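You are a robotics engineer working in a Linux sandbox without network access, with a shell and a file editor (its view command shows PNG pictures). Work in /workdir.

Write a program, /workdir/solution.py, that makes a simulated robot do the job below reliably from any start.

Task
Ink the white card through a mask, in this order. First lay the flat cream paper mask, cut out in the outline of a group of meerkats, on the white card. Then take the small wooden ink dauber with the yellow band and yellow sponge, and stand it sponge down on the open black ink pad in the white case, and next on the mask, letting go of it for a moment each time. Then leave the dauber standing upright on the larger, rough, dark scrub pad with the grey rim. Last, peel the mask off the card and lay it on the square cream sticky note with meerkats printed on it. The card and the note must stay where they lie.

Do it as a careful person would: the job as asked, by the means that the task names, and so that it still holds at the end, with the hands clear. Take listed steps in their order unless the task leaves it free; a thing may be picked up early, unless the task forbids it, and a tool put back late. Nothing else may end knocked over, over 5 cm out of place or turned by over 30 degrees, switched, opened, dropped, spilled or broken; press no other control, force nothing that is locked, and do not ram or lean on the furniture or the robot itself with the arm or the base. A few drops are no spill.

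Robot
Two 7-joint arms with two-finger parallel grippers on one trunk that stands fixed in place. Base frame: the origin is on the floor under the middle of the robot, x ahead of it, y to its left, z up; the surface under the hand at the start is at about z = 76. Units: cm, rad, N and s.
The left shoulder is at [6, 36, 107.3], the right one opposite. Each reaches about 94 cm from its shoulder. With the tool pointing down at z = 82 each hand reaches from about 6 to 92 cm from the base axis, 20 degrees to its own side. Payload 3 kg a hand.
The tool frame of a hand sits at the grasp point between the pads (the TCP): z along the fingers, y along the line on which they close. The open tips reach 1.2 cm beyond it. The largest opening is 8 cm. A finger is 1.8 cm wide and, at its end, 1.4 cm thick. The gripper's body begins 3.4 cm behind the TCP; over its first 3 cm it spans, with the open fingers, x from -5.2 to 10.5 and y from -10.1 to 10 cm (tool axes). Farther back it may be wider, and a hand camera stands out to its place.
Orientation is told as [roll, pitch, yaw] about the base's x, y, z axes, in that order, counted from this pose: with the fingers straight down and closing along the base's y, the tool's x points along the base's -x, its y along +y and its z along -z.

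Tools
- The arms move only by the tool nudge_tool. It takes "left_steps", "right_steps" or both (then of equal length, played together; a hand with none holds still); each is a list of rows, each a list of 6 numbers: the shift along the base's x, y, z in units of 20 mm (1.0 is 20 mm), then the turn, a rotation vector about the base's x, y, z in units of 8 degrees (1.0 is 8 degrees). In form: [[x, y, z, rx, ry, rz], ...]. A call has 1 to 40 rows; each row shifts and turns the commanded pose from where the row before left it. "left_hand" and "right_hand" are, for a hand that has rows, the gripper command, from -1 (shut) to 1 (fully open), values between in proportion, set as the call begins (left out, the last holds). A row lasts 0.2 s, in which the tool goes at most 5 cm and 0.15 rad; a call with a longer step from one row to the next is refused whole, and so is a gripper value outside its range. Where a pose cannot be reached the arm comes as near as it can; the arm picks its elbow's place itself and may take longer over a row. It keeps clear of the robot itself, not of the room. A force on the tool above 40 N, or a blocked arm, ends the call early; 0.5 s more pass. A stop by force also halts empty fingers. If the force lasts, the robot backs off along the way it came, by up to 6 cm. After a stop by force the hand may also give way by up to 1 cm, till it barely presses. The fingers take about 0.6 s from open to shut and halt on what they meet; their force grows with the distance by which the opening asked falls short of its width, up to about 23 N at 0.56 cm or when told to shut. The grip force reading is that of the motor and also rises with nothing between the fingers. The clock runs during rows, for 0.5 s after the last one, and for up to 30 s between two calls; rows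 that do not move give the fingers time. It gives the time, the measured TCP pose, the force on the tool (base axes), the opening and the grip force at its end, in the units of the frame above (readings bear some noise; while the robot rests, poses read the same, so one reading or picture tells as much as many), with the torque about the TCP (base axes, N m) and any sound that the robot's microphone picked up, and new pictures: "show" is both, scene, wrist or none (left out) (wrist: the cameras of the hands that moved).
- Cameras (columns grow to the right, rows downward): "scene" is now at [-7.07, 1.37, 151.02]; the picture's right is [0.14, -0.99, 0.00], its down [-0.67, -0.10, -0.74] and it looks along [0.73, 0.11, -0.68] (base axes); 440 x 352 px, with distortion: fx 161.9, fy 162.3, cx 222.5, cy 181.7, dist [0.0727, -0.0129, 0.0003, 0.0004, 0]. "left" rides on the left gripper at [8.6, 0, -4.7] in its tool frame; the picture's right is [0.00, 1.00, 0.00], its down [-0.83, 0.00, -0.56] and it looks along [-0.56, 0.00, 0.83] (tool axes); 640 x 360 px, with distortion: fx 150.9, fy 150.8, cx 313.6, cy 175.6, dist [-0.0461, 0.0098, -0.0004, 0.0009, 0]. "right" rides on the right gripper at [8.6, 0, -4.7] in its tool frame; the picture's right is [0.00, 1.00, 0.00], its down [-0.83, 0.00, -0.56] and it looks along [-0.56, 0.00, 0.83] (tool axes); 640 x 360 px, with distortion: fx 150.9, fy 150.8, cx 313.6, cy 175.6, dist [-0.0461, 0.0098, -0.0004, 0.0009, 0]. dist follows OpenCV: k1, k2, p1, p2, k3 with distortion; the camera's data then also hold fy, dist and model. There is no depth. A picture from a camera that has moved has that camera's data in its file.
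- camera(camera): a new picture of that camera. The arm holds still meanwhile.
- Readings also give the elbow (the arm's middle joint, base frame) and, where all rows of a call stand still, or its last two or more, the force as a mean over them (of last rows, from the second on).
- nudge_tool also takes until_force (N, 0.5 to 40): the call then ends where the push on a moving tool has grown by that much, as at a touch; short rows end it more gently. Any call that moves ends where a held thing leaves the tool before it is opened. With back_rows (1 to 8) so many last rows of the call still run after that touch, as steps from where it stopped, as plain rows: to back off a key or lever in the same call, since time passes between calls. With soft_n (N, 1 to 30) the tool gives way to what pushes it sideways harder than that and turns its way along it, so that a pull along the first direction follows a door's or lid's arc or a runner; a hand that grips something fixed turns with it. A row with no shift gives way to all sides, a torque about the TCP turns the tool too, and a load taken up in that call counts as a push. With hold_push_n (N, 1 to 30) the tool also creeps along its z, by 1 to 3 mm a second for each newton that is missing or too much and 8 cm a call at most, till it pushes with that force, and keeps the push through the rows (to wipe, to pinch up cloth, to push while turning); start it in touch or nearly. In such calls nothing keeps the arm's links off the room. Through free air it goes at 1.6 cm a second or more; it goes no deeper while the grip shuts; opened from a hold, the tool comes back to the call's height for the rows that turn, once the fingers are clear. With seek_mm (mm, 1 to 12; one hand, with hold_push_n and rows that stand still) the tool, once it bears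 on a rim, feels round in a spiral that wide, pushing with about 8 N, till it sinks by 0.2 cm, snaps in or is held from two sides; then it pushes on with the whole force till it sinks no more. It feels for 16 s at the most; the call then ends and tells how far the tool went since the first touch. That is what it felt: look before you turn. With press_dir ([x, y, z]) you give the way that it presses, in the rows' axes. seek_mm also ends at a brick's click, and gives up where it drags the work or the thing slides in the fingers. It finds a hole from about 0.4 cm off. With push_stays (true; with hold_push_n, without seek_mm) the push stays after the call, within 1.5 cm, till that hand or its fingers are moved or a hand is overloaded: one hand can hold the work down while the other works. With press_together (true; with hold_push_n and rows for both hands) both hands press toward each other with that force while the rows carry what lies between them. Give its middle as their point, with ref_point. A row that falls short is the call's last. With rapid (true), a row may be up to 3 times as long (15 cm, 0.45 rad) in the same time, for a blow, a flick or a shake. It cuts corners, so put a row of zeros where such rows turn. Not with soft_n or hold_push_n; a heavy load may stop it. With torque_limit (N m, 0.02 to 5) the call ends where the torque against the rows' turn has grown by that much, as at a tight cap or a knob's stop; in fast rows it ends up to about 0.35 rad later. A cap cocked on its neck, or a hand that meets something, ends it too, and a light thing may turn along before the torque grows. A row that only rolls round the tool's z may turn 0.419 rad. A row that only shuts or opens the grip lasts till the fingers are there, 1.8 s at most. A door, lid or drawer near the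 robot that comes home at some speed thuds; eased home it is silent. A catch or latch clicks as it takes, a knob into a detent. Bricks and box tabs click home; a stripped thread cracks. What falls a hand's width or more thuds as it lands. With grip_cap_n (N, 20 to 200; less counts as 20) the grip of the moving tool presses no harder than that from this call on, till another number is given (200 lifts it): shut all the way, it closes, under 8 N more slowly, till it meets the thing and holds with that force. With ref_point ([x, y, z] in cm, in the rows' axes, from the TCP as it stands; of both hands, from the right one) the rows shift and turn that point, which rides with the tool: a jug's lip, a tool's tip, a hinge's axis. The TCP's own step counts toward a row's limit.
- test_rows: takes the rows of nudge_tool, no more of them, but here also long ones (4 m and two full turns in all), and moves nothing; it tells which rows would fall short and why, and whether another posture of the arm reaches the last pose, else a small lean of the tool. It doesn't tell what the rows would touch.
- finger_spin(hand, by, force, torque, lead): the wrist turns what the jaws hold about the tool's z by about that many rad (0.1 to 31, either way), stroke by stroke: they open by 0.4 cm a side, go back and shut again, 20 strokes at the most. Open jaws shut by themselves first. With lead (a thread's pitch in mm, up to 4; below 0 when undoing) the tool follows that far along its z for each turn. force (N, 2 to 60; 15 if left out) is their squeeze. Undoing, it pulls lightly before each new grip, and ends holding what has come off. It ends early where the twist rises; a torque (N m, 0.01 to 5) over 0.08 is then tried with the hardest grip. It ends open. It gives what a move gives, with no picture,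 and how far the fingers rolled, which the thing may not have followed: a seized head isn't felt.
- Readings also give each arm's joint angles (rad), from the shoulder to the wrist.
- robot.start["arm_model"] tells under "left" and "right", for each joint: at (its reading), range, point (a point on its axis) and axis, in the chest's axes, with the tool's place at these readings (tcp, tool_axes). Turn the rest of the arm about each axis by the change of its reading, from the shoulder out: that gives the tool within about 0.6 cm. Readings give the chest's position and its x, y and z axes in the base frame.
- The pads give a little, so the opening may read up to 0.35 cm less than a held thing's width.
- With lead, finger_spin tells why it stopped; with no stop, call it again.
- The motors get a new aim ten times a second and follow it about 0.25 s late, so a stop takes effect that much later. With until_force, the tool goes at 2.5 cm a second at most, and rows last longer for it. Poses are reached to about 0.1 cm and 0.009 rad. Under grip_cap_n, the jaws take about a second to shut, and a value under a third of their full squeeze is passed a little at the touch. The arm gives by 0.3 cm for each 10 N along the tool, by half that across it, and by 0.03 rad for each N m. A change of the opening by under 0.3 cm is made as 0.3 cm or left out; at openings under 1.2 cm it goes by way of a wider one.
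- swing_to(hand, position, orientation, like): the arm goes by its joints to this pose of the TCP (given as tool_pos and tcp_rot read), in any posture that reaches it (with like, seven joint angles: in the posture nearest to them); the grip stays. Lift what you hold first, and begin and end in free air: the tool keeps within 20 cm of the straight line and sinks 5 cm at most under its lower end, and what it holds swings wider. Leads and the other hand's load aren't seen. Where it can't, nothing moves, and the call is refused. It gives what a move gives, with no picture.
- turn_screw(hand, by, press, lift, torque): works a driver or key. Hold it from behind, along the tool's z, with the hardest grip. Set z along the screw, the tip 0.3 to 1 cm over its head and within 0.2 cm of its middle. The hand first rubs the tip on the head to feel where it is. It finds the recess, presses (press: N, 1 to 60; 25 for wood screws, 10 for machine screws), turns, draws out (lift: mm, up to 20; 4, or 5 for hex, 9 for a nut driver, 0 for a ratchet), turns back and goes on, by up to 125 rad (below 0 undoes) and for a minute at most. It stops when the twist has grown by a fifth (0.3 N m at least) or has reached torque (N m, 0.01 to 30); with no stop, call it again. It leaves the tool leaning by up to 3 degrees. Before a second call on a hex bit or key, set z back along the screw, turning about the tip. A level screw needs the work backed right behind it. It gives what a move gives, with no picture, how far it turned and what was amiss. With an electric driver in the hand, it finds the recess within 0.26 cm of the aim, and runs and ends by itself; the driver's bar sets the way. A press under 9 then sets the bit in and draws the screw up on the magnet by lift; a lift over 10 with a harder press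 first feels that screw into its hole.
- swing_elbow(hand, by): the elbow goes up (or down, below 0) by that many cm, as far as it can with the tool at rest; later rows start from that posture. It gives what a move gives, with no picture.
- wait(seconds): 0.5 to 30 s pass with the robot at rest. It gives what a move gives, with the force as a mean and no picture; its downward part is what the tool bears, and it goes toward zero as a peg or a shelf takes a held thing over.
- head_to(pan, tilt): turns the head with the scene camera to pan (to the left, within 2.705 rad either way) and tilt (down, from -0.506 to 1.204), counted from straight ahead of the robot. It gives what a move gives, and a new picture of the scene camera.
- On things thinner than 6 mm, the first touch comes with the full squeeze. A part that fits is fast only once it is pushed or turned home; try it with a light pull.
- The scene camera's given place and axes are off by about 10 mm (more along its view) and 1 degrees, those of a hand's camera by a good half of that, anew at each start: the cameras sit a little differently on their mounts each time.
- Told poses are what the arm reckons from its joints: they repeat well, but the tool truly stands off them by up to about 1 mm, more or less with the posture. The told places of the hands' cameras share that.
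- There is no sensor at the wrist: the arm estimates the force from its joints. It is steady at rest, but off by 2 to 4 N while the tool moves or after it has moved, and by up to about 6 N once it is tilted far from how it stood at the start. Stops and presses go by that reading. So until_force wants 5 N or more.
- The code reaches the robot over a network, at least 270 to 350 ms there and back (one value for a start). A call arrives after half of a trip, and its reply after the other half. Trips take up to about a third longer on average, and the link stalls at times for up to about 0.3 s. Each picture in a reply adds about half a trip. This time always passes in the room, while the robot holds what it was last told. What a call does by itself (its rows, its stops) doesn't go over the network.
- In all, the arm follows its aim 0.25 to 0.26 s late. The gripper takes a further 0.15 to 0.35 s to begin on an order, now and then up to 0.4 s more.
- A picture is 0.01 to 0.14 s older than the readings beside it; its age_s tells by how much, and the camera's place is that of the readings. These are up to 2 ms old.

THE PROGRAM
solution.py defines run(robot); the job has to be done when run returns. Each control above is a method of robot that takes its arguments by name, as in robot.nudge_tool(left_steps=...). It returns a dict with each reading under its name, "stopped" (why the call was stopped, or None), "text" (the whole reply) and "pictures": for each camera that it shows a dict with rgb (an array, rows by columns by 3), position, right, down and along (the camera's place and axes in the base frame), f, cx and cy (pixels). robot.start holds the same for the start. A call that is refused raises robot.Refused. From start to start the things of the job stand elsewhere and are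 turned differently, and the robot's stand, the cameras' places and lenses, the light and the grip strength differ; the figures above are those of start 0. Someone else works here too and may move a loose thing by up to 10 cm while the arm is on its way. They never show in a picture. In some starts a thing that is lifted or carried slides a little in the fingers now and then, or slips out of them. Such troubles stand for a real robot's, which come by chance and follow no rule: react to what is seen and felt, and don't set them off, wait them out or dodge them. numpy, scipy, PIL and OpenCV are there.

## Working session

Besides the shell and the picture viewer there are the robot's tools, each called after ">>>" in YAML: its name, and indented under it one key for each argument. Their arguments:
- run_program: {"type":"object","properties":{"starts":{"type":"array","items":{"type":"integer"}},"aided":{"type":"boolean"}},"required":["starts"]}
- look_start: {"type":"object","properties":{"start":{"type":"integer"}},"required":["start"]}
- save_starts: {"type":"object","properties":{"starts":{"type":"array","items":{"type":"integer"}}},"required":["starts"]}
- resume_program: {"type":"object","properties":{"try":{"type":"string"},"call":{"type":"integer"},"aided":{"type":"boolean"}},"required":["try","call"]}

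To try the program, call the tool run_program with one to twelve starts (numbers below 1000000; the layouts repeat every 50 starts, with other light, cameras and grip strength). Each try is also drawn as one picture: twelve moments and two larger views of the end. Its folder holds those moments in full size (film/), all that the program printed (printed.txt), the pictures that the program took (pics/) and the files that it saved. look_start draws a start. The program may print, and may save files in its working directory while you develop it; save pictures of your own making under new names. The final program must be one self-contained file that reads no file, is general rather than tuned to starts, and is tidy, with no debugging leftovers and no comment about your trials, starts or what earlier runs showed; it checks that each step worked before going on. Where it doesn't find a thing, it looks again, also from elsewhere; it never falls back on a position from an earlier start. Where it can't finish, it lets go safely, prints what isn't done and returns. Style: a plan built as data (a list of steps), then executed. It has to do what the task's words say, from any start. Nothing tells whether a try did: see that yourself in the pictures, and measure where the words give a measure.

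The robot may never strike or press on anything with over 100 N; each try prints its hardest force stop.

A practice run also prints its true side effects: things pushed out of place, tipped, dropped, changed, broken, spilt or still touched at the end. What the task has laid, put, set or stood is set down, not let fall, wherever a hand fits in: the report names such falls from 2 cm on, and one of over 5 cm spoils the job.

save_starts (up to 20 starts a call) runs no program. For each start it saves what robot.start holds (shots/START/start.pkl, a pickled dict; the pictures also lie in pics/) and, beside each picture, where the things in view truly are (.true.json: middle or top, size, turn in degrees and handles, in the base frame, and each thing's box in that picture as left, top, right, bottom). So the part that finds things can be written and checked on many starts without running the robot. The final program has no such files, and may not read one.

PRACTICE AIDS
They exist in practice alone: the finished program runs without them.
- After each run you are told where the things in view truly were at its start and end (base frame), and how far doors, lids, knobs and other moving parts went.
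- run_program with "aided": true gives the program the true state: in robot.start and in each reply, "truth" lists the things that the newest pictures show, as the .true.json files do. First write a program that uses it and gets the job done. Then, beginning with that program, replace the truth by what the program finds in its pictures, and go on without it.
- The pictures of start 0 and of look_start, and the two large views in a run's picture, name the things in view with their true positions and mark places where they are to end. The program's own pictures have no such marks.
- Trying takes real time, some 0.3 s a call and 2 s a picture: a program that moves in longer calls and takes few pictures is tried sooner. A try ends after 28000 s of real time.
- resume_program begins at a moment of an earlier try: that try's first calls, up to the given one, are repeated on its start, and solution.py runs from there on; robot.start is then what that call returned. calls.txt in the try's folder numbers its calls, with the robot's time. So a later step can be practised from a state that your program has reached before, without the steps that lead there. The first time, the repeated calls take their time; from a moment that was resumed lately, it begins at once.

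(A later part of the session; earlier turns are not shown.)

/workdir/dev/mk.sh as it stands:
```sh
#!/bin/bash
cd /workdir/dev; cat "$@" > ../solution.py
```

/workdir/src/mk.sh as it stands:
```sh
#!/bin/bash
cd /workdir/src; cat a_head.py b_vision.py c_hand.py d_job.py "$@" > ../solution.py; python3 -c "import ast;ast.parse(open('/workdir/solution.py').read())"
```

```bash
cd /workdir; ls; wc -l src/*; cat src/a_head.py
```

```text
dev
layouts.txt
pics
runs
shots
solution.py
src
start0
tl.py
   86 src/a_head.py
  263 src/b_vision.py
   91 src/c_hand.py
  289 src/d_job.py
    2 src/mk.sh
   49 src/z_dev.py
  780 total
"""Ink a card through a paper mask with a two-armed robot.

Lengths are in cm, angles in rad, all in the robot's base frame. Things are found with the hand
cameras, whose mounts are first corrected against the fingertips. The mask is handled by its
faces only: a fingertip turns up the tall meerkat's head, and that tab is pinched.
"""
import math
from dataclasses import dataclass, field

import cv2
import numpy as np
from scipy import ndimage, optimize
from scipy.spatial.transform import Rotation

TABLE = 76.0
PAPER = TABLE + 0.33            # top of the card and the note, which lie on the grid pad
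FINGER_TIP = 1.18               # how far the fingertips reach beyond the tool's centre point
CRUISE = TABLE + 8.5            # hand height at which even a held thing clears the others
REACH = 79.0                    # from above the shoulder, with the fingers down
FINGERS_DOWN = np.diag([-1.0, 1.0, -1.0])

# The mask's outline about its middle; x runs from the straight base to the tall meerkat's head.
MASK_OUTLINE = np.array([
    (-1.4, -3.38), (-0.9, -3.33), (-0.39, -2.82), (0.6, -2.61), (0.78, -2.4), (0.81, -1.95),
    (0.63, -1.8), (0.24, -1.95), (-0.57, -1.83), (-0.6, -1.44), (-0.21, -1.0), (0.51, -0.87),
    (1.29, -1.14), (1.68, -0.84), (2.04, -0.84), (2.55, -1.05), (2.8, -0.45), (2.67, -0.09),
    (2.4, -0.14), (1.41, 0.09), (1.23, 0.27), (1.23, 0.84), (0.72, 0.84), (0.42, 1.02),
    (0.27, 1.32), (0.24, 1.8), (0.57, 2.28), (0.45, 2.97), (0.21, 3.03), (-0.15, 2.61),
    (-0.48, 2.55), (-0.66, 3.09), (-0.96, 3.39), (-1.4, 3.34)])
MASK_BASE, HEAD_TIP, HEAD_Y = -1.4, 2.75, -0.5

# The dauber from its sponge up: height, radius and yellowness.
DAUBER_PROFILE = np.array([
    (0.0, 0.95, 0.55), (0.7, 0.95, 0.55), (0.75, 1.05, 0.25), (1.3, 1.0, 0.25), (2.1, 0.58, 0.25),
    (3.1, 0.58, 0.25), (3.85, 0.9, 0.25), (3.9, 0.92, 0.9), (4.5, 0.92, 0.9), (4.55, 0.85, 0.2),
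    (5.0, 0.5, 0.15)])
DAUBER_BAND = 4.2
DAUBER_GRIP = 4.0               # height of the grasp above the sponge


@dataclass(frozen=True)
class Patch:
    """A rectangle that stands out from its surroundings in one layer of a picture."""
    name: str
    size: tuple
    z: float
    layer: str
    contrast: float


CARD = Patch("white card", (10.2, 12.7), PAPER, "light", 0.045)
NOTE = Patch("sticky note", (7.6, 7.6), PAPER, "blue", -0.055)
INK_PAD = Patch("ink pad", (9.0, 6.5), TABLE + 2.6, "light", -1.0)
SCRUB_PAD = Patch("scrub pad", (14.0, 9.5), TABLE + 1.4, "light", -0.8)


class Setback(Exception):
    """An attempt did not work out; the step may be tried again."""


def turn(angle):
    return Rotation.from_euler("z", angle).as_matrix()


def wrap(angle, middle=0.0, period=2 * math.pi):
    return (angle - middle + period / 2) % period - period / 2 + middle


@dataclass
class Place:
    """Where a thing lies or stands, and how well the picture bore that out."""
    at: np.ndarray
    heading: float = 0.0
    score: float = 1.0

    def point(self, x, y, z=0.0):
        """Base-frame points from coordinates in the thing's own frame."""
        return self.at + np.stack(np.broadcast_arrays(x, y, z), -1) @ turn(self.heading).T

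    def own(self, point):
        return (np.asarray(point) - self.at) @ turn(self.heading)

    def distance(self, other):
        return float(np.linalg.norm(self.at[:2] - other.at[:2]))
```

```bash
cd /workdir; cat src/b_vision.py
```

```text
# ---------------------------------------------------------------- seeing

class View:
    """A hand camera's picture together with the geometry that it was taken in."""

    def __init__(self, picture, tcp, tool, opening, mount):
        self.picture, self.tcp, self.tool, self.opening = picture, tcp, tool, opening
        red, green, blue = np.moveaxis(picture["rgb"].astype(np.float32) + 6.0, -1, 0)
        self.layers = {"light": np.log((red + green + blue) / 3), "blue": np.log(blue / red),
                       "yellow": np.log(np.minimum(red, green) / blue)}
        self.set_mount(mount)

    def set_mount(self, mount):
        """Put the camera at a place in the tool frame, with a roll about its line of sight."""
        if mount is None:
            mount = np.append((self.picture["position"] - self.tcp) @ self.tool, 0.0)
        told = np.array([self.picture[axis] for axis in ("right", "down", "along")], float)
        self.mount, self.eye = mount, self.tcp + self.tool @ mount[:3]
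        self.axes = turn(mount[3]) @ told

    def project(self, points):
        lens = self.picture
        ray = (np.asarray(points, float) - self.eye) @ self.axes.T
        depth = np.maximum(ray[..., 2], 1e-3)
        x, y = ray[..., 0] / depth, ray[..., 1] / depth
        k1, k2, p1, p2, k3 = lens["dist"]
        r2 = np.minimum(x * x + y * y, 9.0)
        radial = 1 + r2 * (k1 + r2 * (k2 + r2 * k3))
        u = lens["f"] * (x * radial + 2 * p1 * x * y + p2 * (r2 + 2 * x * x)) + lens["cx"]
        v = lens["fy"] * (y * radial + p1 * (r2 + 2 * y * y) + 2 * p2 * x * y) + lens["cy"]
        return np.stack([u, v], -1)

    def unproject(self, pixel, z):
        """The point at height z that shows at this pixel."""
        lens = self.picture
        matrix = np.array([[lens["f"], 0, lens["cx"]], [0, lens["fy"], lens["cy"]], [0, 0, 1]])
        flat = cv2.undistortPoints(np.array([[pixel]], float), matrix, np.asarray(lens["dist"]))
        ray = np.append(flat.ravel(), 1.0) @ self.axes
        return self.eye + ray * (z - self.eye[2]) / min(ray[2], -1e-3)

    def pad_marks(self):
        """For each finger pad, the column of its inner side and the row of its tip."""
        half = self.opening / 2
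        return np.array([(self.project(self.tcp + self.tool @ [-0.9, side * half, 0.6])[0],
                          self.project(self.tcp + self.tool @ [0.9, side * (half + 0.5), 0.92])[1])
                         for side in (-1, 1)])

    def clear(self, pixels):
        """Which pixels lie in the picture and are not hidden by the hand."""
        (left, tip), (right, _) = self.pad_marks()
        u, v = pixels[..., 0], pixels[..., 1]
        outside = np.maximum(left - u, u - right)
        lowest = np.where(outside < -4, tip + 45, tip - 4 + np.clip(outside - 35, 0, 45))
        return (u > 1) & (u < self.picture["rgb"].shape[1] - 2) & (v > 1) & (v < lowest)

    def sample(self, layer, points):
        """A layer's values at these points, and whether each of them is in sight."""
        pixels = self.project(points)
        values = ndimage.map_coordinates(self.layers[layer], [pixels[..., 1], pixels[..., 0]],
                                         order=1, mode="nearest")
        return values, self.clear(pixels)


def lattice(half_x, half_y, step):
    return np.meshgrid(*(step * np.arange(-round(half / step), round(half / step) + 1)
                         for half in (half_x, half_y)), indexing="ij")


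def edge_along(profile, start, way):
    """Where a brightness profile, followed out of a dark area near `start`, is half way up."""
    near = np.arange(start - 4, start + 5)
    steepest = near[np.argmax(way * np.gradient(profile)[near])]
    span = steepest + way * np.arange(-3, 4)
    rising = np.maximum.accumulate(profile[span])
    return float(np.interp((rising[0] + rising[-1]) / 2, rising, span))


def find_mount(view):
    """The camera's mount as the black finger pads show it, or None if they are not distinct."""
    grey = np.exp(view.layers["light"])
    dark = cv2.GaussianBlur(grey, (0, 0), 0.8) < 0.47 * np.percentile(grey[195:275, 230:400], 60)
    labels, count = ndimage.label(ndimage.binary_opening(dark, np.ones((7, 7))))
    blobs = [np.nonzero(labels == k) for k in range(1, count + 1)]
    marks = []
    for side, (column, row) in zip((-1, 1), view.pad_marks()):
        near = [(v, u) for v, u in blobs if 250 < len(u) < 1400
                and math.hypot(u.mean() - column - 9 * side, v.mean() - row - 18) < 36]
        if len(near) != 1:
            return None
        v, u = near[0]
        inner = u.max() if side < 0 else u.min()
        tip = edge_along(grey[:, inner + side * np.arange(5, 13)].mean(1), v.min(), -1)
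        marks.append((edge_along(grey[round(tip) + np.arange(10, 18)].mean(0), inner, -side), tip))

    def misfit(mount):
        view.set_mount(mount)
        return np.append(view.pad_marks() - marks, 15 * mount[3])

    return optimize.least_squares(misfit, view.mount).x


def find_patch(view, patch, around, radius):
    """The best place for a rectangle whose four sides all show the patch's contrast."""
    step, blur = 0.2, 0.25
    half = np.array(patch.size) / 2
    x, y = lattice(*[radius + np.hypot(*half) + 1] * 2, step)
    sides = np.round(half / step).astype(int)

    def best_at(heading):
        frame = Place(np.array([*around[:2], patch.z]), heading)
        values, seen = view.sample(patch.layer, frame.point(x, y))
        seen = ndimage.minimum_filter(seen, 5)
        slopes = [ndimage.gaussian_filter(values, blur / step, order) * 3 * blur / step
                  / patch.contrast for order in ((1, 0), (0, 1))]
        weight = seen * np.exp(-(ndimage.maximum_filter(np.hypot(*slopes), 5) / 5) ** 2)
        support = []
        for axis, slope in enumerate(slopes):
            line = ndimage.uniform_filter1d(np.tanh(slope) * weight, 2 * sides[1 - axis], 1 - axis)
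            support += [np.roll(line, sides[axis], axis), -np.roll(line, -sides[axis], axis)]
        score = (np.min(support, 0) + np.mean(support, 0)) / 2 * (np.hypot(x, y) <= radius)
        k = np.unravel_index(np.argmax(score), score.shape)
        return Place(frame.point(x[k], y[k]), heading, float(score[k]))

    period = math.pi / 2 if half[0] == half[1] else math.pi
    found = max(map(best_at, np.arange(-period / 2, period / 2, period / 30)), key=score_of)
    return max(map(best_at, found.heading + np.radians(np.arange(-3, 4))), key=score_of)


def score_of(place):
    return place.score


def mask_stencil(x, y, blur):
    """The mask's softened silhouette at points of its own frame, and the points near it."""
    step, half = 0.04, 150
    shape = np.zeros((2 * half + 1,) * 2, np.uint8)
    cv2.fillPoly(shape, [np.round(MASK_OUTLINE[:, ::-1] / step + half).astype(np.int32)], 1)
    depth = (ndimage.distance_transform_edt(shape) - ndimage.distance_transform_edt(1 - shape))
    depth = ndimage.map_coordinates(depth * step, [x / step + half, y / step + half],
                                    order=1, mode="nearest")
    return 0.5 + 0.5 * np.tanh(depth / blur), depth > -0.9


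def find_mask(view, z, contrast, around, radius):
    """The mask lying flat at height z, where it is bluer than its ground by about `contrast`."""
    step = 0.2
    frame = Place(np.array([*around[:2], z]))
    x, y = lattice(radius + 5, radius + 5, step)
    values, seen = view.sample("blue", frame.point(x, y))
    values, seen = (values / contrast).astype(np.float32), seen.astype(np.float32)
    headings = np.radians(np.arange(-180, 180, 12))
    tx, ty = lattice(5, 5, step)
    cos, sin = np.cos(headings)[:, None, None], np.sin(headings)[:, None, None]
    best = Place(frame.at, 0.0, -1.0)
    for heading, shape, near in zip(headings, *mask_stencil(cos * tx + sin * ty,
                                                            cos * ty - sin * tx, 0.25)):
        mean = (near / near.sum()).astype(np.float32)
        pattern = (mean * (shape - shape[near].mean()) / shape[near].std()).astype(np.float32)
        spread = cv2.filter2D(values ** 2, -1, mean) - cv2.filter2D(values, -1, mean) ** 2
        score = cv2.filter2D(values, -1, pattern) / np.sqrt(np.maximum(spread, 0) + 0.02)
        score *= (cv2.filter2D(seen, -1, mean) > 0.8) & (np.hypot(x, y) <= radius)
        k = np.unravel_index(np.argmax(score), score.shape)
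        if score[k] > best.score:
            best = Place(frame.point(x[k], y[k]), heading, float(score[k]))
    return fit_mask(view, contrast, best) if best.score > 0.5 else best


def fit_mask(view, contrast, guess):
    """Refine the mask's place on its outline, leaving out the head, which may be turned up."""
    x, y = lattice(4.0, 4.4, 0.08)
    shape, near = mask_stencil(x, y, 0.15)
    near &= (x < 1.8) & view.sample("blue", guess.point(x, y))[1]
    if near.sum() < 2000:
        return Place(guess.at, guess.heading, 0.0)
    x, y = x[near], y[near]
    terms = np.column_stack([shape[near], np.ones_like(x), x, y])
    solver = np.linalg.pinv(terms)

    def explain(change):
        place = Place(guess.point(change[0], change[1]), guess.heading + change[2] / 3)
        values = view.sample("blue", place.point(x, y))[0] / contrast
        weights = solver @ values
        signal = max(weights[0], 0.0) * terms[:, 0].std()
        place.score = signal / math.sqrt(signal ** 2 + np.var(values - terms @ weights) + 0.005)
        return place

    simplex = np.vstack([np.zeros(3), 0.2 * np.eye(3)])
    fit = optimize.minimize(lambda change: -explain(change).score, simplex[0], method="Nelder-Mead",
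                            options={"initial_simplex": simplex, "xatol": 0.004, "fatol": 1e-4})
    return explain(fit.x)


def head_reach(view, contrast, mask):
    """How far the head reaches along the mask's x: less than HEAD_TIP if it is turned up."""
    along = np.arange(0.8, 3.6, 0.02)
    x, y = np.meshgrid(along, HEAD_Y + np.linspace(-0.2, 0.2, 9), indexing="ij")
    profile = view.sample("blue", mask.point(x, y))[0].mean(1) / contrast
    level = (np.median(profile[along < 1.6]) + np.median(profile[along > 3.1])) / 2
    return float(along[0] + 0.02 * np.count_nonzero(profile > level))


def draw_dauber(view, foot, axis):
    """How yellow the dauber would show: a picture cut-out and its upper left pixel."""
    heights = np.arange(0.0, 5.01, 0.1)
    radii, shades = (np.interp(heights, DAUBER_PROFILE[:, 0], DAUBER_PROFILE[:, k]) for k in (1, 2))
    angles = np.linspace(0, 2 * math.pi, 20, endpoint=False)
    ring = np.column_stack([np.cos(angles), np.sin(angles)]) @ np.linalg.svd([axis])[2][1:]
    discs = view.project(foot + heights[:, None, None] * axis + radii[:, None, None] * ring)
    margin = 2 + 0.3 * np.ptp(discs[0], axis=0).max()
    corner = np.floor(discs.min((0, 1)) - margin).astype(int)
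    size = np.minimum(np.ceil(discs.max((0, 1)) + margin).astype(int) - corner, 200)
    canvas = np.zeros(3 * size[::-1], np.float32)
    for k in np.argsort(heights * np.dot(view.eye - foot, axis)):
        outline = np.round((discs[k] - corner) * 3 + 1).astype(np.int32)
        cv2.fillConvexPoly(canvas, outline, float(shades[k]))
    small = cv2.resize(canvas, tuple(int(n) for n in size), interpolation=cv2.INTER_AREA)
    return cv2.GaussianBlur(small, (0, 0), 1.0), corner


def match_dauber(view, yellow, foot, axis):
    """Slide the drawn dauber over the picture near `foot`; gives its foot and the match."""
    border, score = 220, 0.0
    padded = cv2.copyMakeBorder(yellow, *[border] * 4, cv2.BORDER_CONSTANT, value=0)
    for reach in (12, 3):
        band = view.project(foot + DAUBER_BAND * axis)
        if not view.clear(band):
            return foot, 0.0
        drawn, corner = draw_dauber(view, foot, axis)
        left, top = np.maximum(corner + border - reach, 0)
        window = padded[top:top + drawn.shape[0] + 2 * reach, left:left + drawn.shape[1] + 2 * reach]
        gain = cv2.matchTemplate(window, drawn, cv2.TM_CCOEFF) / (drawn.var() * drawn.size)
        scores = cv2.matchTemplate(window, drawn, cv2.TM_CCOEFF_NORMED) * np.clip(gain / 0.3, 0, 1)
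        scores = cv2.resize(scores, None, fx=5, fy=5, interpolation=cv2.INTER_CUBIC)
        _, score, _, peak = cv2.minMaxLoc(scores)
        band = band + (np.array(peak) - 2) / 5 - reach
        foot = view.unproject(band, foot[2] + DAUBER_BAND * axis[2]) - DAUBER_BAND * axis
    return foot, float(score)


def yellow_spots(view, wood):
    """What is yellower than the table's wood, and the pixels where that peaks."""
    yellow = np.clip(view.layers["yellow"] - wood - 0.03, 0, 1.2).astype(np.float32)
    yellow *= np.clip((np.exp(view.layers["light"]) - 25) / 20, 0, 1)
    smooth = cv2.GaussianBlur(yellow, (0, 0), 1.2)
    rows, columns = np.nonzero((smooth == ndimage.maximum_filter(smooth, 9)) & (smooth > 0.1))
    spots = np.column_stack([columns, rows]).astype(float)
    return yellow, spots[view.clear(spots)]


def find_dauber(view, wood, z, around, radius):
    """The dauber standing sponge down at height z."""
    yellow, spots = yellow_spots(view, wood)
    up = np.array([0.0, 0.0, 1.0])
    best = Place(np.array([*around[:2], z]), 0.0, 0.0)
    for spot in spots:
        foot = view.unproject(spot, z + DAUBER_BAND) - DAUBER_BAND * up
        if np.linalg.norm(foot[:2] - around[:2]) < radius + 2:
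            foot, score = match_dauber(view, yellow, foot, up)
            if score > best.score and np.linalg.norm(foot[:2] - around[:2]) < radius:
                best = Place(foot, 0.0, score)
    return best
```

```bash
cd /workdir; cat src/c_hand.py src/d_job.py src/z_dev.py; cat dev/lg.sh mk.sh
```

```text
# ---------------------------------------------------------------- moving

def upright(yaw):
    return turn(yaw) @ FINGERS_DOWN


class Hand:
    """One arm with its gripper and its camera."""

    def __init__(self, robot, side):
        self.robot, self.side, self.reply = robot, side, robot.start
        self.outward = 1 if side == "left" else -1
        self.yaw = -self.outward * math.pi / 2      # at work the camera looks in from outside
        self.mount = None
        self.wood = None

    @property
    def at(self):
        return np.array(self.reply[self.side + "_tool_pos"], float)

    @property
    def tool(self):
        angles = self.reply[self.side + "_tcp_rot"]
        return Rotation.from_euler("xyz", angles).as_matrix() @ FINGERS_DOWN

    @property
    def opening(self):
        return float(self.reply[self.side + "_gripper_width"])

    def look(self):
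        self.play([np.zeros(3)], show="wrist")
        return View(self.reply["pictures"][self.side], self.at, self.tool, self.opening, self.mount)

    def within_reach(self, point):
        """The nearest point at the same height that the hand reaches with its fingers down."""
        shoulder = np.array([6.0, 36.0 * self.outward, point[2]])
        distance = np.linalg.norm(point - shoulder)
        return shoulder + (point - shoulder) * min(1.0, REACH / distance)

    def play(self, shifts, spin=(0, 0, 0), opening=None, **options):
        """Run one row for each shift, sharing out the rotation vector `spin` among them."""
        share = np.asarray(spin) / len(shifts) / math.radians(8)
        options[self.side + "_steps"] = [[*map(float, np.asarray(shift) / 2), *map(float, share)]
                                         for shift in shifts]
        if opening is not None:
            options[self.side + "_hand"] = opening / 4 - 1
        self.reply = self.robot.nudge_tool(**options)
        if self.reply["stopped"] and "until_force" not in options:
            raise Setback(f"the {self.side} hand was stopped: {self.reply['stopped']}")

    def move(self, to, tool=None, opening=None, pace=4.0, within=0.3):
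        """Go straight to a pose, at most `pace` cm a row; tells whether the hand got there."""
        tool = self.tool if tool is None else tool
        for _ in range(3):
            shift, spin = to - self.at, Rotation.from_matrix(tool @ self.tool.T).as_rotvec()
            rows = math.ceil(max(np.linalg.norm(shift) / pace, np.linalg.norm(spin) / 0.13, 2))
            self.play([shift / rows] * rows, spin, opening)
            if np.linalg.norm(to - self.at) < within:
                return True
        return False

    def go(self, to, tool=None, **options):
        if not self.move(to, tool, **options):
            raise Setback(f"the {self.side} hand does not reach {np.round(to, 1)}")

    def rise(self, height):
        if self.at[2] < height - 0.3:
            self.move(np.append(self.at[:2], height), pace=1.5, within=1.0)

    def travel(self, to, tool, opening=None):
        """Go to a pose over the top of everything on the table."""
        to = self.within_reach(np.asarray(to, float))
        self.rise(CRUISE)
        self.move(np.append(to[:2], max(to[2], CRUISE)), tool, opening, within=1.0)
        if to[2] < CRUISE:
            self.move(to, tool, pace=1.5)

    def grip(self, *openings):
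        for opening in openings:
            self.play([np.zeros(3)] * 4, opening=opening)

    def touch(self, depth):
        """Sink until something is felt."""
        self.play([(0, 0, -0.125)] * math.ceil(depth / 0.125), until_force=5)
        if not self.reply["stopped"]:
            raise Setback(f"the {self.side} hand felt nothing under it")

    def park(self):
        self.travel((40, 38 * self.outward, 100), upright(0))


# ---------------------------------------------------------------- the job

MASK, DAUBER, SPARE_SPOT = "mask", "dauber", "spare spot"
PATCHES = {patch.name: patch for patch in (CARD, NOTE, INK_PAD, SCRUB_PAD)}

# Close looks at a thing: how far beyond it, to its side and above it the hand stands.
CLOSE_LOOKS = {"flat": ((3, 0, 11.5), (3, 3, 10), (2, -3, 12), (4, 5, 13), (3, 0, 9)),
               DAUBER: ((0, 0, 8.5), (-2, 2, 10), (1, -3, 11))}
# Where a hand searches: x, y counted outward, z and whether the camera looks in from the side.
OVERVIEW = ((38, 22, 100, 0), (62, 16, 100, 0), (34, 2, 96, 0), (50, 38, 98, 0), (74, 20, 94, 0))
LOW_SWEEP = tuple((x, y, 91, 1) for x in (62, 48, 74) for y in (-4, 12, -18, 28))


def mask_contrast(z):
    """The cream mask is bluer than the table's wood and less blue than paper."""
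    return 0.2 if z < PAPER - 0.1 else -0.08


class Job:
    def __init__(self, robot):
        self.hands = {side: Hand(robot, side) for side in ("left", "right")}
        self.hand = None
        self.seen = {}

    def use(self, side):
        """Work with this hand from now on, with the other out of its way."""
        if self.hand is not self.hands[side]:
            self.hands["left" if side == "right" else "right"].park()
            self.hand = self.hands[side]
        if self.hand.mount is None:
            self.calibrate()

    def calibrate(self):
        """Find the camera's true mount from the fingertips, and the colour of the wood."""
        hand, mounts = self.hand, []
        for x, y, z in ((32, 12, 88), (32, 28, 88), (40, 0, 87), (30, 40, 90)):
            for opening in (8.0, 6.0, 4.0):
                hand.travel((x, y * hand.outward, z), upright(0), opening)
                hand.grip(opening)
                view = hand.look()
                mounts += [mount for mount in [find_mount(view)] if mount is not None]
            agreeing = [mount for mount in mounts
                        if np.linalg.norm((mount - np.median(mounts, 0))[:3]) < 0.15]
            if len(agreeing) >= 3:
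                hand.mount = np.mean(agreeing, 0)
                hand.wood = float(np.median(view.layers["yellow"][:130]))
                return
        raise Setback(f"the {hand.side} camera does not show its fingertips clearly")

    # ------------------------------------------------------------ finding things

    def lies_on(self, point, patch, margin):
        """Whether a point is at least `margin` inside a patch, as that was last seen."""
        return (patch.name in self.seen and
                all(np.abs(self.seen[patch.name].own(point)[:2]) < np.array(patch.size) / 2 - margin))

    def spot(self, name, view, around, radius):
        """The thing's place in this view, if it shows there well enough."""
        if name == MASK:
            places = [find_mask(view, z, mask_contrast(z), around, radius) for z in (TABLE, PAPER)]
            places, enough = [p for p in places if not self.lies_on(p.at, NOTE, 0)], 0.8
        elif name == DAUBER:
            places, enough = [find_dauber(view, self.hand.wood, z, around, radius)
                              for z in (TABLE, PAPER, INK_PAD.z, SCRUB_PAD.z)], 0.72
            places = [p for p in places if p.at[2] == self.ground(p.at)]
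        else:
            places, enough = [find_patch(view, PATCHES[name], around, radius)], 0.47
        return max((p for p in places if p.score >= enough), key=score_of, default=None)

    def ground(self, point):
        """The height of what lies under a point."""
        under = [patch.z for patch in PATCHES.values() if self.lies_on(point, patch, 0)]
        return max(under, default=TABLE)

    def inspect(self, name, guess):
        """Look closely where the thing is thought to be, following it if it is near by."""
        hand = self.hand
        for beyond, aside, above in CLOSE_LOOKS[DAUBER if name == DAUBER else "flat"]:
            stand = Place(guess.at, hand.yaw).point(beyond, aside * hand.outward, above)
            hand.travel(stand, upright(hand.yaw))
            place = self.spot(name, hand.look(), guess.at, 12)
            if place and place.distance(guess) < 2.5:
                self.seen[name] = place
                return place
            guess = place or guess
        return None

    def guesses(self, name):
        """Places worth a close look: where the thing was last, then what a search turns up."""
        hand = self.hand
        if name in self.seen:
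            yield self.seen[name]
        for x, y, z, sideways in 2 * (LOW_SWEEP if name in (CARD.name, NOTE.name) else OVERVIEW):
            hand.travel((x, y * hand.outward, z), upright(hand.yaw * sideways))
            place = self.spot(name, hand.look(), hand.at, 1.2 * (z - TABLE) + 5)
            if place:
                yield place

    def locate(self, name):
        for guess in self.guesses(name):
            place = self.inspect(name, guess)
            if place:
                return place
        raise Setback(f"the {name} is not to be seen")

    # ------------------------------------------------------------ the dauber

    def spare_spot(self):
        """A bare piece of table that is out of the way of the hand at the mask."""
        hand, mask = self.hand, self.seen[MASK]
        for x, y in ((-3, -19), (-10, -19), (-3, -26), (-10, -26), (-17, -10), (-3, 13)):
            spot = Place(mask.at + (x, y, TABLE - mask.at[2]))
            if self.in_the_way(spot, mask):
                continue
            hand.travel(Place(spot.at, hand.yaw).point(3, 0, 11.5), upright(hand.yaw))
            values, seen = hand.look().sample("yellow", spot.point(*lattice(3, 3, 0.2)))
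            if seen.all() and np.abs(ndimage.uniform_filter(values, 5) - hand.wood).max() < 0.09:
                return spot
        raise Setback("there is no free spot for the dauber")

    @staticmethod
    def in_the_way(dauber, mask):
        x, y = mask.own(dauber.at)[:2]
        return -12.5 < x < 15 and -13.5 < y * math.copysign(1, math.cos(mask.heading)) < 7.5

    def take_dauber(self):
        hand = self.hand
        dauber = self.locate(DAUBER)
        hand.go(dauber.point(0, 0, 7.0), upright(hand.yaw), opening=5.0, pace=1.5)
        hand.go(dauber.point(0, 0, DAUBER_GRIP), pace=0.75)
        hand.grip(2.6, 0.0)
        if not 1.0 < hand.opening < 2.4:
            raise Setback("the fingers missed the dauber")

    def stand_dauber(self, side, target):
        """Stand the dauber on a thing and let go of it."""
        self.use(side)
        hand = self.hand
        goal = self.spare_spot() if target == SPARE_SPOT else self.locate(target)
        self.take_dauber()
        if target != SPARE_SPOT:
            goal = self.locate(target)
        foot = hand.within_reach(goal.at)
        hand.travel(foot + (0, 0, DAUBER_GRIP + 1.2), upright(hand.yaw))
        hand.touch(2.0)
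        hand.play([(0, 0, 0.05)] * 2)
        hand.grip(2.6, 5.0)
        hand.rise(foot[2] + 8.5)
        self.seen[DAUBER] = Place(foot)
        if self.locate(DAUBER).distance(goal) > np.linalg.norm(foot - goal.at) + 0.8:
            raise Setback(f"the dauber does not stand on the {target}")

    # ------------------------------------------------------------ the mask

    def across(self, heading, lean=0.0):
        """The tool with its fingers closing along a heading; `lean` lowers the finger ahead."""
        yaw = wrap(heading + math.pi / 2, self.hand.yaw - 0.5, math.pi)
        return Rotation.from_rotvec(lean * turn(heading)[:, 1]).as_matrix() @ upright(yaw)

    def hover(self, mask):
        """The mask's exact place and its head's reach, from between the open fingers."""
        hand, contrast = self.hand, mask_contrast(mask.at[2])
        hand.move(mask.point(0.75, HEAD_Y, 4.0), self.across(mask.heading), 4.8, pace=1.5)
        view = hand.look()
        exact = fit_mask(view, contrast, mask)
        if exact.score < 0.8 or exact.distance(mask) > 1.5:
            raise Setback("the mask is not where it was seen")
        self.seen[MASK] = exact
        return exact, head_reach(view, contrast, exact)

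    def raise_tab(self, mask, bite):
        """Catch the head's edge with the far fingertip and sweep it up and back."""
        hand = self.hand
        start = mask.point(HEAD_TIP + 0.4 - hand.opening / 2, HEAD_Y, FINGER_TIP + 0.55)
        hand.go(start, self.across(mask.heading, 0.008), pace=1.0, within=0.15)
        hand.touch(1.5)
        run_up = mask.own(hand.at)[0] + hand.opening / 2 - HEAD_TIP + bite
        sweep = [(-run_up / 4, 0, 0)] * 4 + [(-0.08, 0, 0.05)] * 2 + [(-0.07, 0, 0.07)] * 4
        floor = hand.at[2]
        hand.play(np.array(sweep) @ turn(mask.heading).T)
        hand.play(np.array([(0.15, 0, 0)] * 2 + [(0, 0, 0.5)] * 2) @ turn(mask.heading).T)
        return floor

    def peel(self, mask, reach, floor):
        """Pinch the tab by its faces and peel the mask back over its base."""
        hand, tool = self.hand, self.across(mask.heading)
        tab = mask.point(reach - 0.1, HEAD_Y)
        hand.go(np.append(tab[:2], floor + 1.2), tool, opening=1.4, pace=1.0)
        hand.grip(1.4)
        hand.go(np.append(tab[:2], floor + 0.17), tool, pace=0.3, within=0.07)
        hand.grip(0.9, 0.5, 0.1)
        pull = [(-0.07, 0, 0.1)] * 6 + [(-0.2, 0, 0.27)] * 12 + [(-0.1, 0, 0.3)] * 6
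        hand.play(np.array(pull) @ turn(mask.heading).T)

    def take_mask(self):
        hand, mask = self.hand, self.locate(MASK)
        floor = mask.at[2] + FINGER_TIP + 0.05
        for bite in (0.12, 0.2, 0.05, 0.3, 0.15):
            mask, reach = self.hover(mask)
            if reach > HEAD_TIP - 0.25:
                floor = self.raise_tab(mask, bite)
                mask, reach = self.hover(mask)
            if reach <= HEAD_TIP - 0.25:
                self.peel(mask, reach, floor)
                if fit_mask(hand.look(), mask_contrast(mask.at[2]), mask).score < 0.8:
                    return
        raise Setback("the mask does not come up")

    def put_mask(self, goal, gap):
        """Set the hanging mask's base down and swing the tab about it to `gap` over the paper."""
        hand, length = self.hand, 3.52
        angles = np.linspace(math.radians(48), math.asin(gap / length), 13)
        arc = goal.point(MASK_BASE + length * np.cos(angles), HEAD_Y,
                         FINGER_TIP + length * np.sin(angles))
        hand.travel(arc[0] + (0, 0, 1.5), self.across(goal.heading))
        hand.go(arc[0], pace=0.4, within=0.15)
        hand.play(np.diff(arc, axis=0))
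        hand.grip(0.4, 1.0, 2.0)
        hand.play([(0, 0, 0.4)] * 5)
        self.seen[MASK] = goal

    def make_room(self, side):
        """Stand the dauber aside if the hand would hit it when it reaches for the mask."""
        self.use(side)
        if self.in_the_way(self.locate(DAUBER), self.locate(MASK)):
            self.stand_dauber(side, SPARE_SPOT)

    def mask_to_card(self, side):
        self.use(side)
        self.locate(CARD.name)
        self.take_mask()
        card = self.locate(CARD.name)
        self.put_mask(Place(card.at, card.heading), 0.4)
        if not self.lies_on(self.locate(MASK).at, CARD, 3.0):
            raise Setback("the mask does not lie on the card")

    def mask_to_note(self, side):
        self.use(side)
        self.locate(NOTE.name)
        self.take_mask()
        note = self.locate(NOTE.name)
        self.put_mask(Place(note.point(-1.1, 0), note.heading), 0.5)
        self.hover_check = self.inspect(NOTE.name, note)

    def let_go(self):
        self.hand.grip(5.0)
        self.hand.rise(CRUISE)

    def withdraw(self):
        for hand in self.hands.values():
            hand.park()


@dataclass(frozen=True)
class Step:
    text: str
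    action: object
    arguments: tuple = ()
    attempts: int = 4


PLAN = [
    Step("make room round the mask", Job.make_room, ("right",)),
    Step("lay the mask on the card", Job.mask_to_card, ("right",)),
    Step("stand the dauber on the ink pad", Job.stand_dauber, ("right", INK_PAD.name)),
    Step("stand the dauber on the mask", Job.stand_dauber, ("right", MASK)),
    Step("leave the dauber on the scrub pad", Job.stand_dauber, ("left", SCRUB_PAD.name)),
    Step("lay the mask on the sticky note", Job.mask_to_note, ("right",)),
]


def carry_out(job, step):
    for _ in range(step.attempts):
        try:
            step.action(job, *step.arguments)
            return True
        except Setback as setback:
            print(f"{step.text}: {setback}")
            job.let_go()
    return False


def run(robot):
    job = Job(robot)
    for number, step in enumerate(PLAN):
        if not carry_out(job, step):
            print("Not done:", "; ".join(left.text for left in PLAN[number:]))
            break
    job.withdraw()


# ---- development wrapper
import pickle, builtins, time
_log = open('log.txt', 'w'); _truth = {}; _rec = []; _n = [0]
def L(*a): _log.write(' '.join(str(x) for x in a) + '\n'); _log.flush()
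def print(*a): L('!!', *a); builtins.print(*a)
def f2(v, d=2): return '[' + ','.join('%.*f' % (d, x) for x in np.ravel(v)) + ']'
_NM = {'mask': 'flat meerkat mask', 'white card': 'white stamped card', 'sticky note': 'stamped sticky note', 'dauber': 'yellow ink dauber', 'ink pad': 'black ink pad', 'scrub pad': 'stamp scrub pad'}
def TT(name):
    t = _truth.get(_NM[name])
    if not t: return ''
    if 'own_corners' in t: return 'T' + f2(t['centre'], 1) + f2(t['own_corners'], 1) + str(t['top_z'])
    return 'T' + f2(t['centre'], 1) + ' tilt ' + str(t.get('tilt'))
class _Robot:
    def __init__(s, r): s.r = r; s.start = r.start; s.Refused = r.Refused; s.note(r.start)
    def note(s, x):
        t = x.get('truth')
        if t:
            for y in (t.get('things', t) if isinstance(t, dict) else t): _truth[y['name']] = y
    def __getattr__(s, name):
        def call(**kw):
            x = getattr(s.r, name)(**kw); _n[0] += 1; s.note(x)
            if name == 'nudge_tool':
                h = 'left' if 'left_steps' in kw else 'right'
                L('  .%d t%.0f %s%d' % (_n[0], x['clock'], h[0], len(kw[h + '_steps'])), f2(x[h + '_tool_pos']), f2(x[h + '_tcp_rot'], 3), 'F' + f2(x[h + '_contact_force'], 0), 'w%.2f g%.0f' % (x[h + '_gripper_width'], x[h + '_gripper_force']), ('STOP ' + x['stopped']) if x['stopped'] else '', ('SOUND ' + str(x['sound'])) if x.get('sound') else '')
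            return x
        return call
def _wrap(cls, name, say):
    f = getattr(cls, name)
    def g(s, *a, **k):
        r = f(s, *a, **k); say(s, a, r); return r
    setattr(cls, name, g)
def _look(s, a, v):
    _rec.append(dict(n=_n[0], cam=s.side, pic=v.picture, tcp=v.tcp, tool=v.tool, w=v.opening, mount=s.mount, wood=s.wood, truth={k: _truth.get(n) for k, n in _NM.items()}))
_wrap(Hand, 'look', _look)
def _P(p): return 'none' if p is None else '%s %.1f s%.2f' % (f2(p.at), math.degrees(p.heading), p.score)
_wrap(Job, 'spot', lambda s, a, r: L('#%d spot' % _n[0], a[0], _P(r), TT(a[0])[:18] if a[0] != 'dauber' else TT(a[0])))
_wrap(Job, 'hover', lambda s, a, r: L('#%d hover' % _n[0], _P(r[0]), 'reach %.2f' % r[1], TT('mask')))
_wrap(Job, 'calibrate', lambda s, a, r: L('#%d calib' % _n[0], f2(s.hand.mount), 'wood %.2f' % s.hand.wood))
_wrap(Job, 'take_mask', lambda s, a, r: L('#%d took' % _n[0], f2(s.hand.at), 'w%.2f' % s.hand.opening, TT('mask')))
_wrap(Job, 'raise_tab', lambda s, a, r: L('#%d tab' % _n[0], a[1], r))
_carry = carry_out
def carry_out(job, step):
    L('== %d' % _n[0], step.text); r = _carry(job, step); L('   ', TT('mask'), TT('white card'), TT('dauber')); return r
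_run = run
def run(robot):
    try: _run(_Robot(robot))
    finally: pickle.dump(_rec, open('rec.pkl', 'wb'))
#!/bin/bash
# lg.sh nruns [width]
cd /workdir
for d in $(ls -d runs/* | sort | tail -${1:-1}); do echo "#### $d"; grep -v '^  \.' $d/log.txt | cut -c1-${2:-200}; grep -E 'STOP|SOUND' $d/log.txt | grep -v 'force on the tool.*changed' | cut -c1-230; donecat: mk.sh: No such file or directory
```

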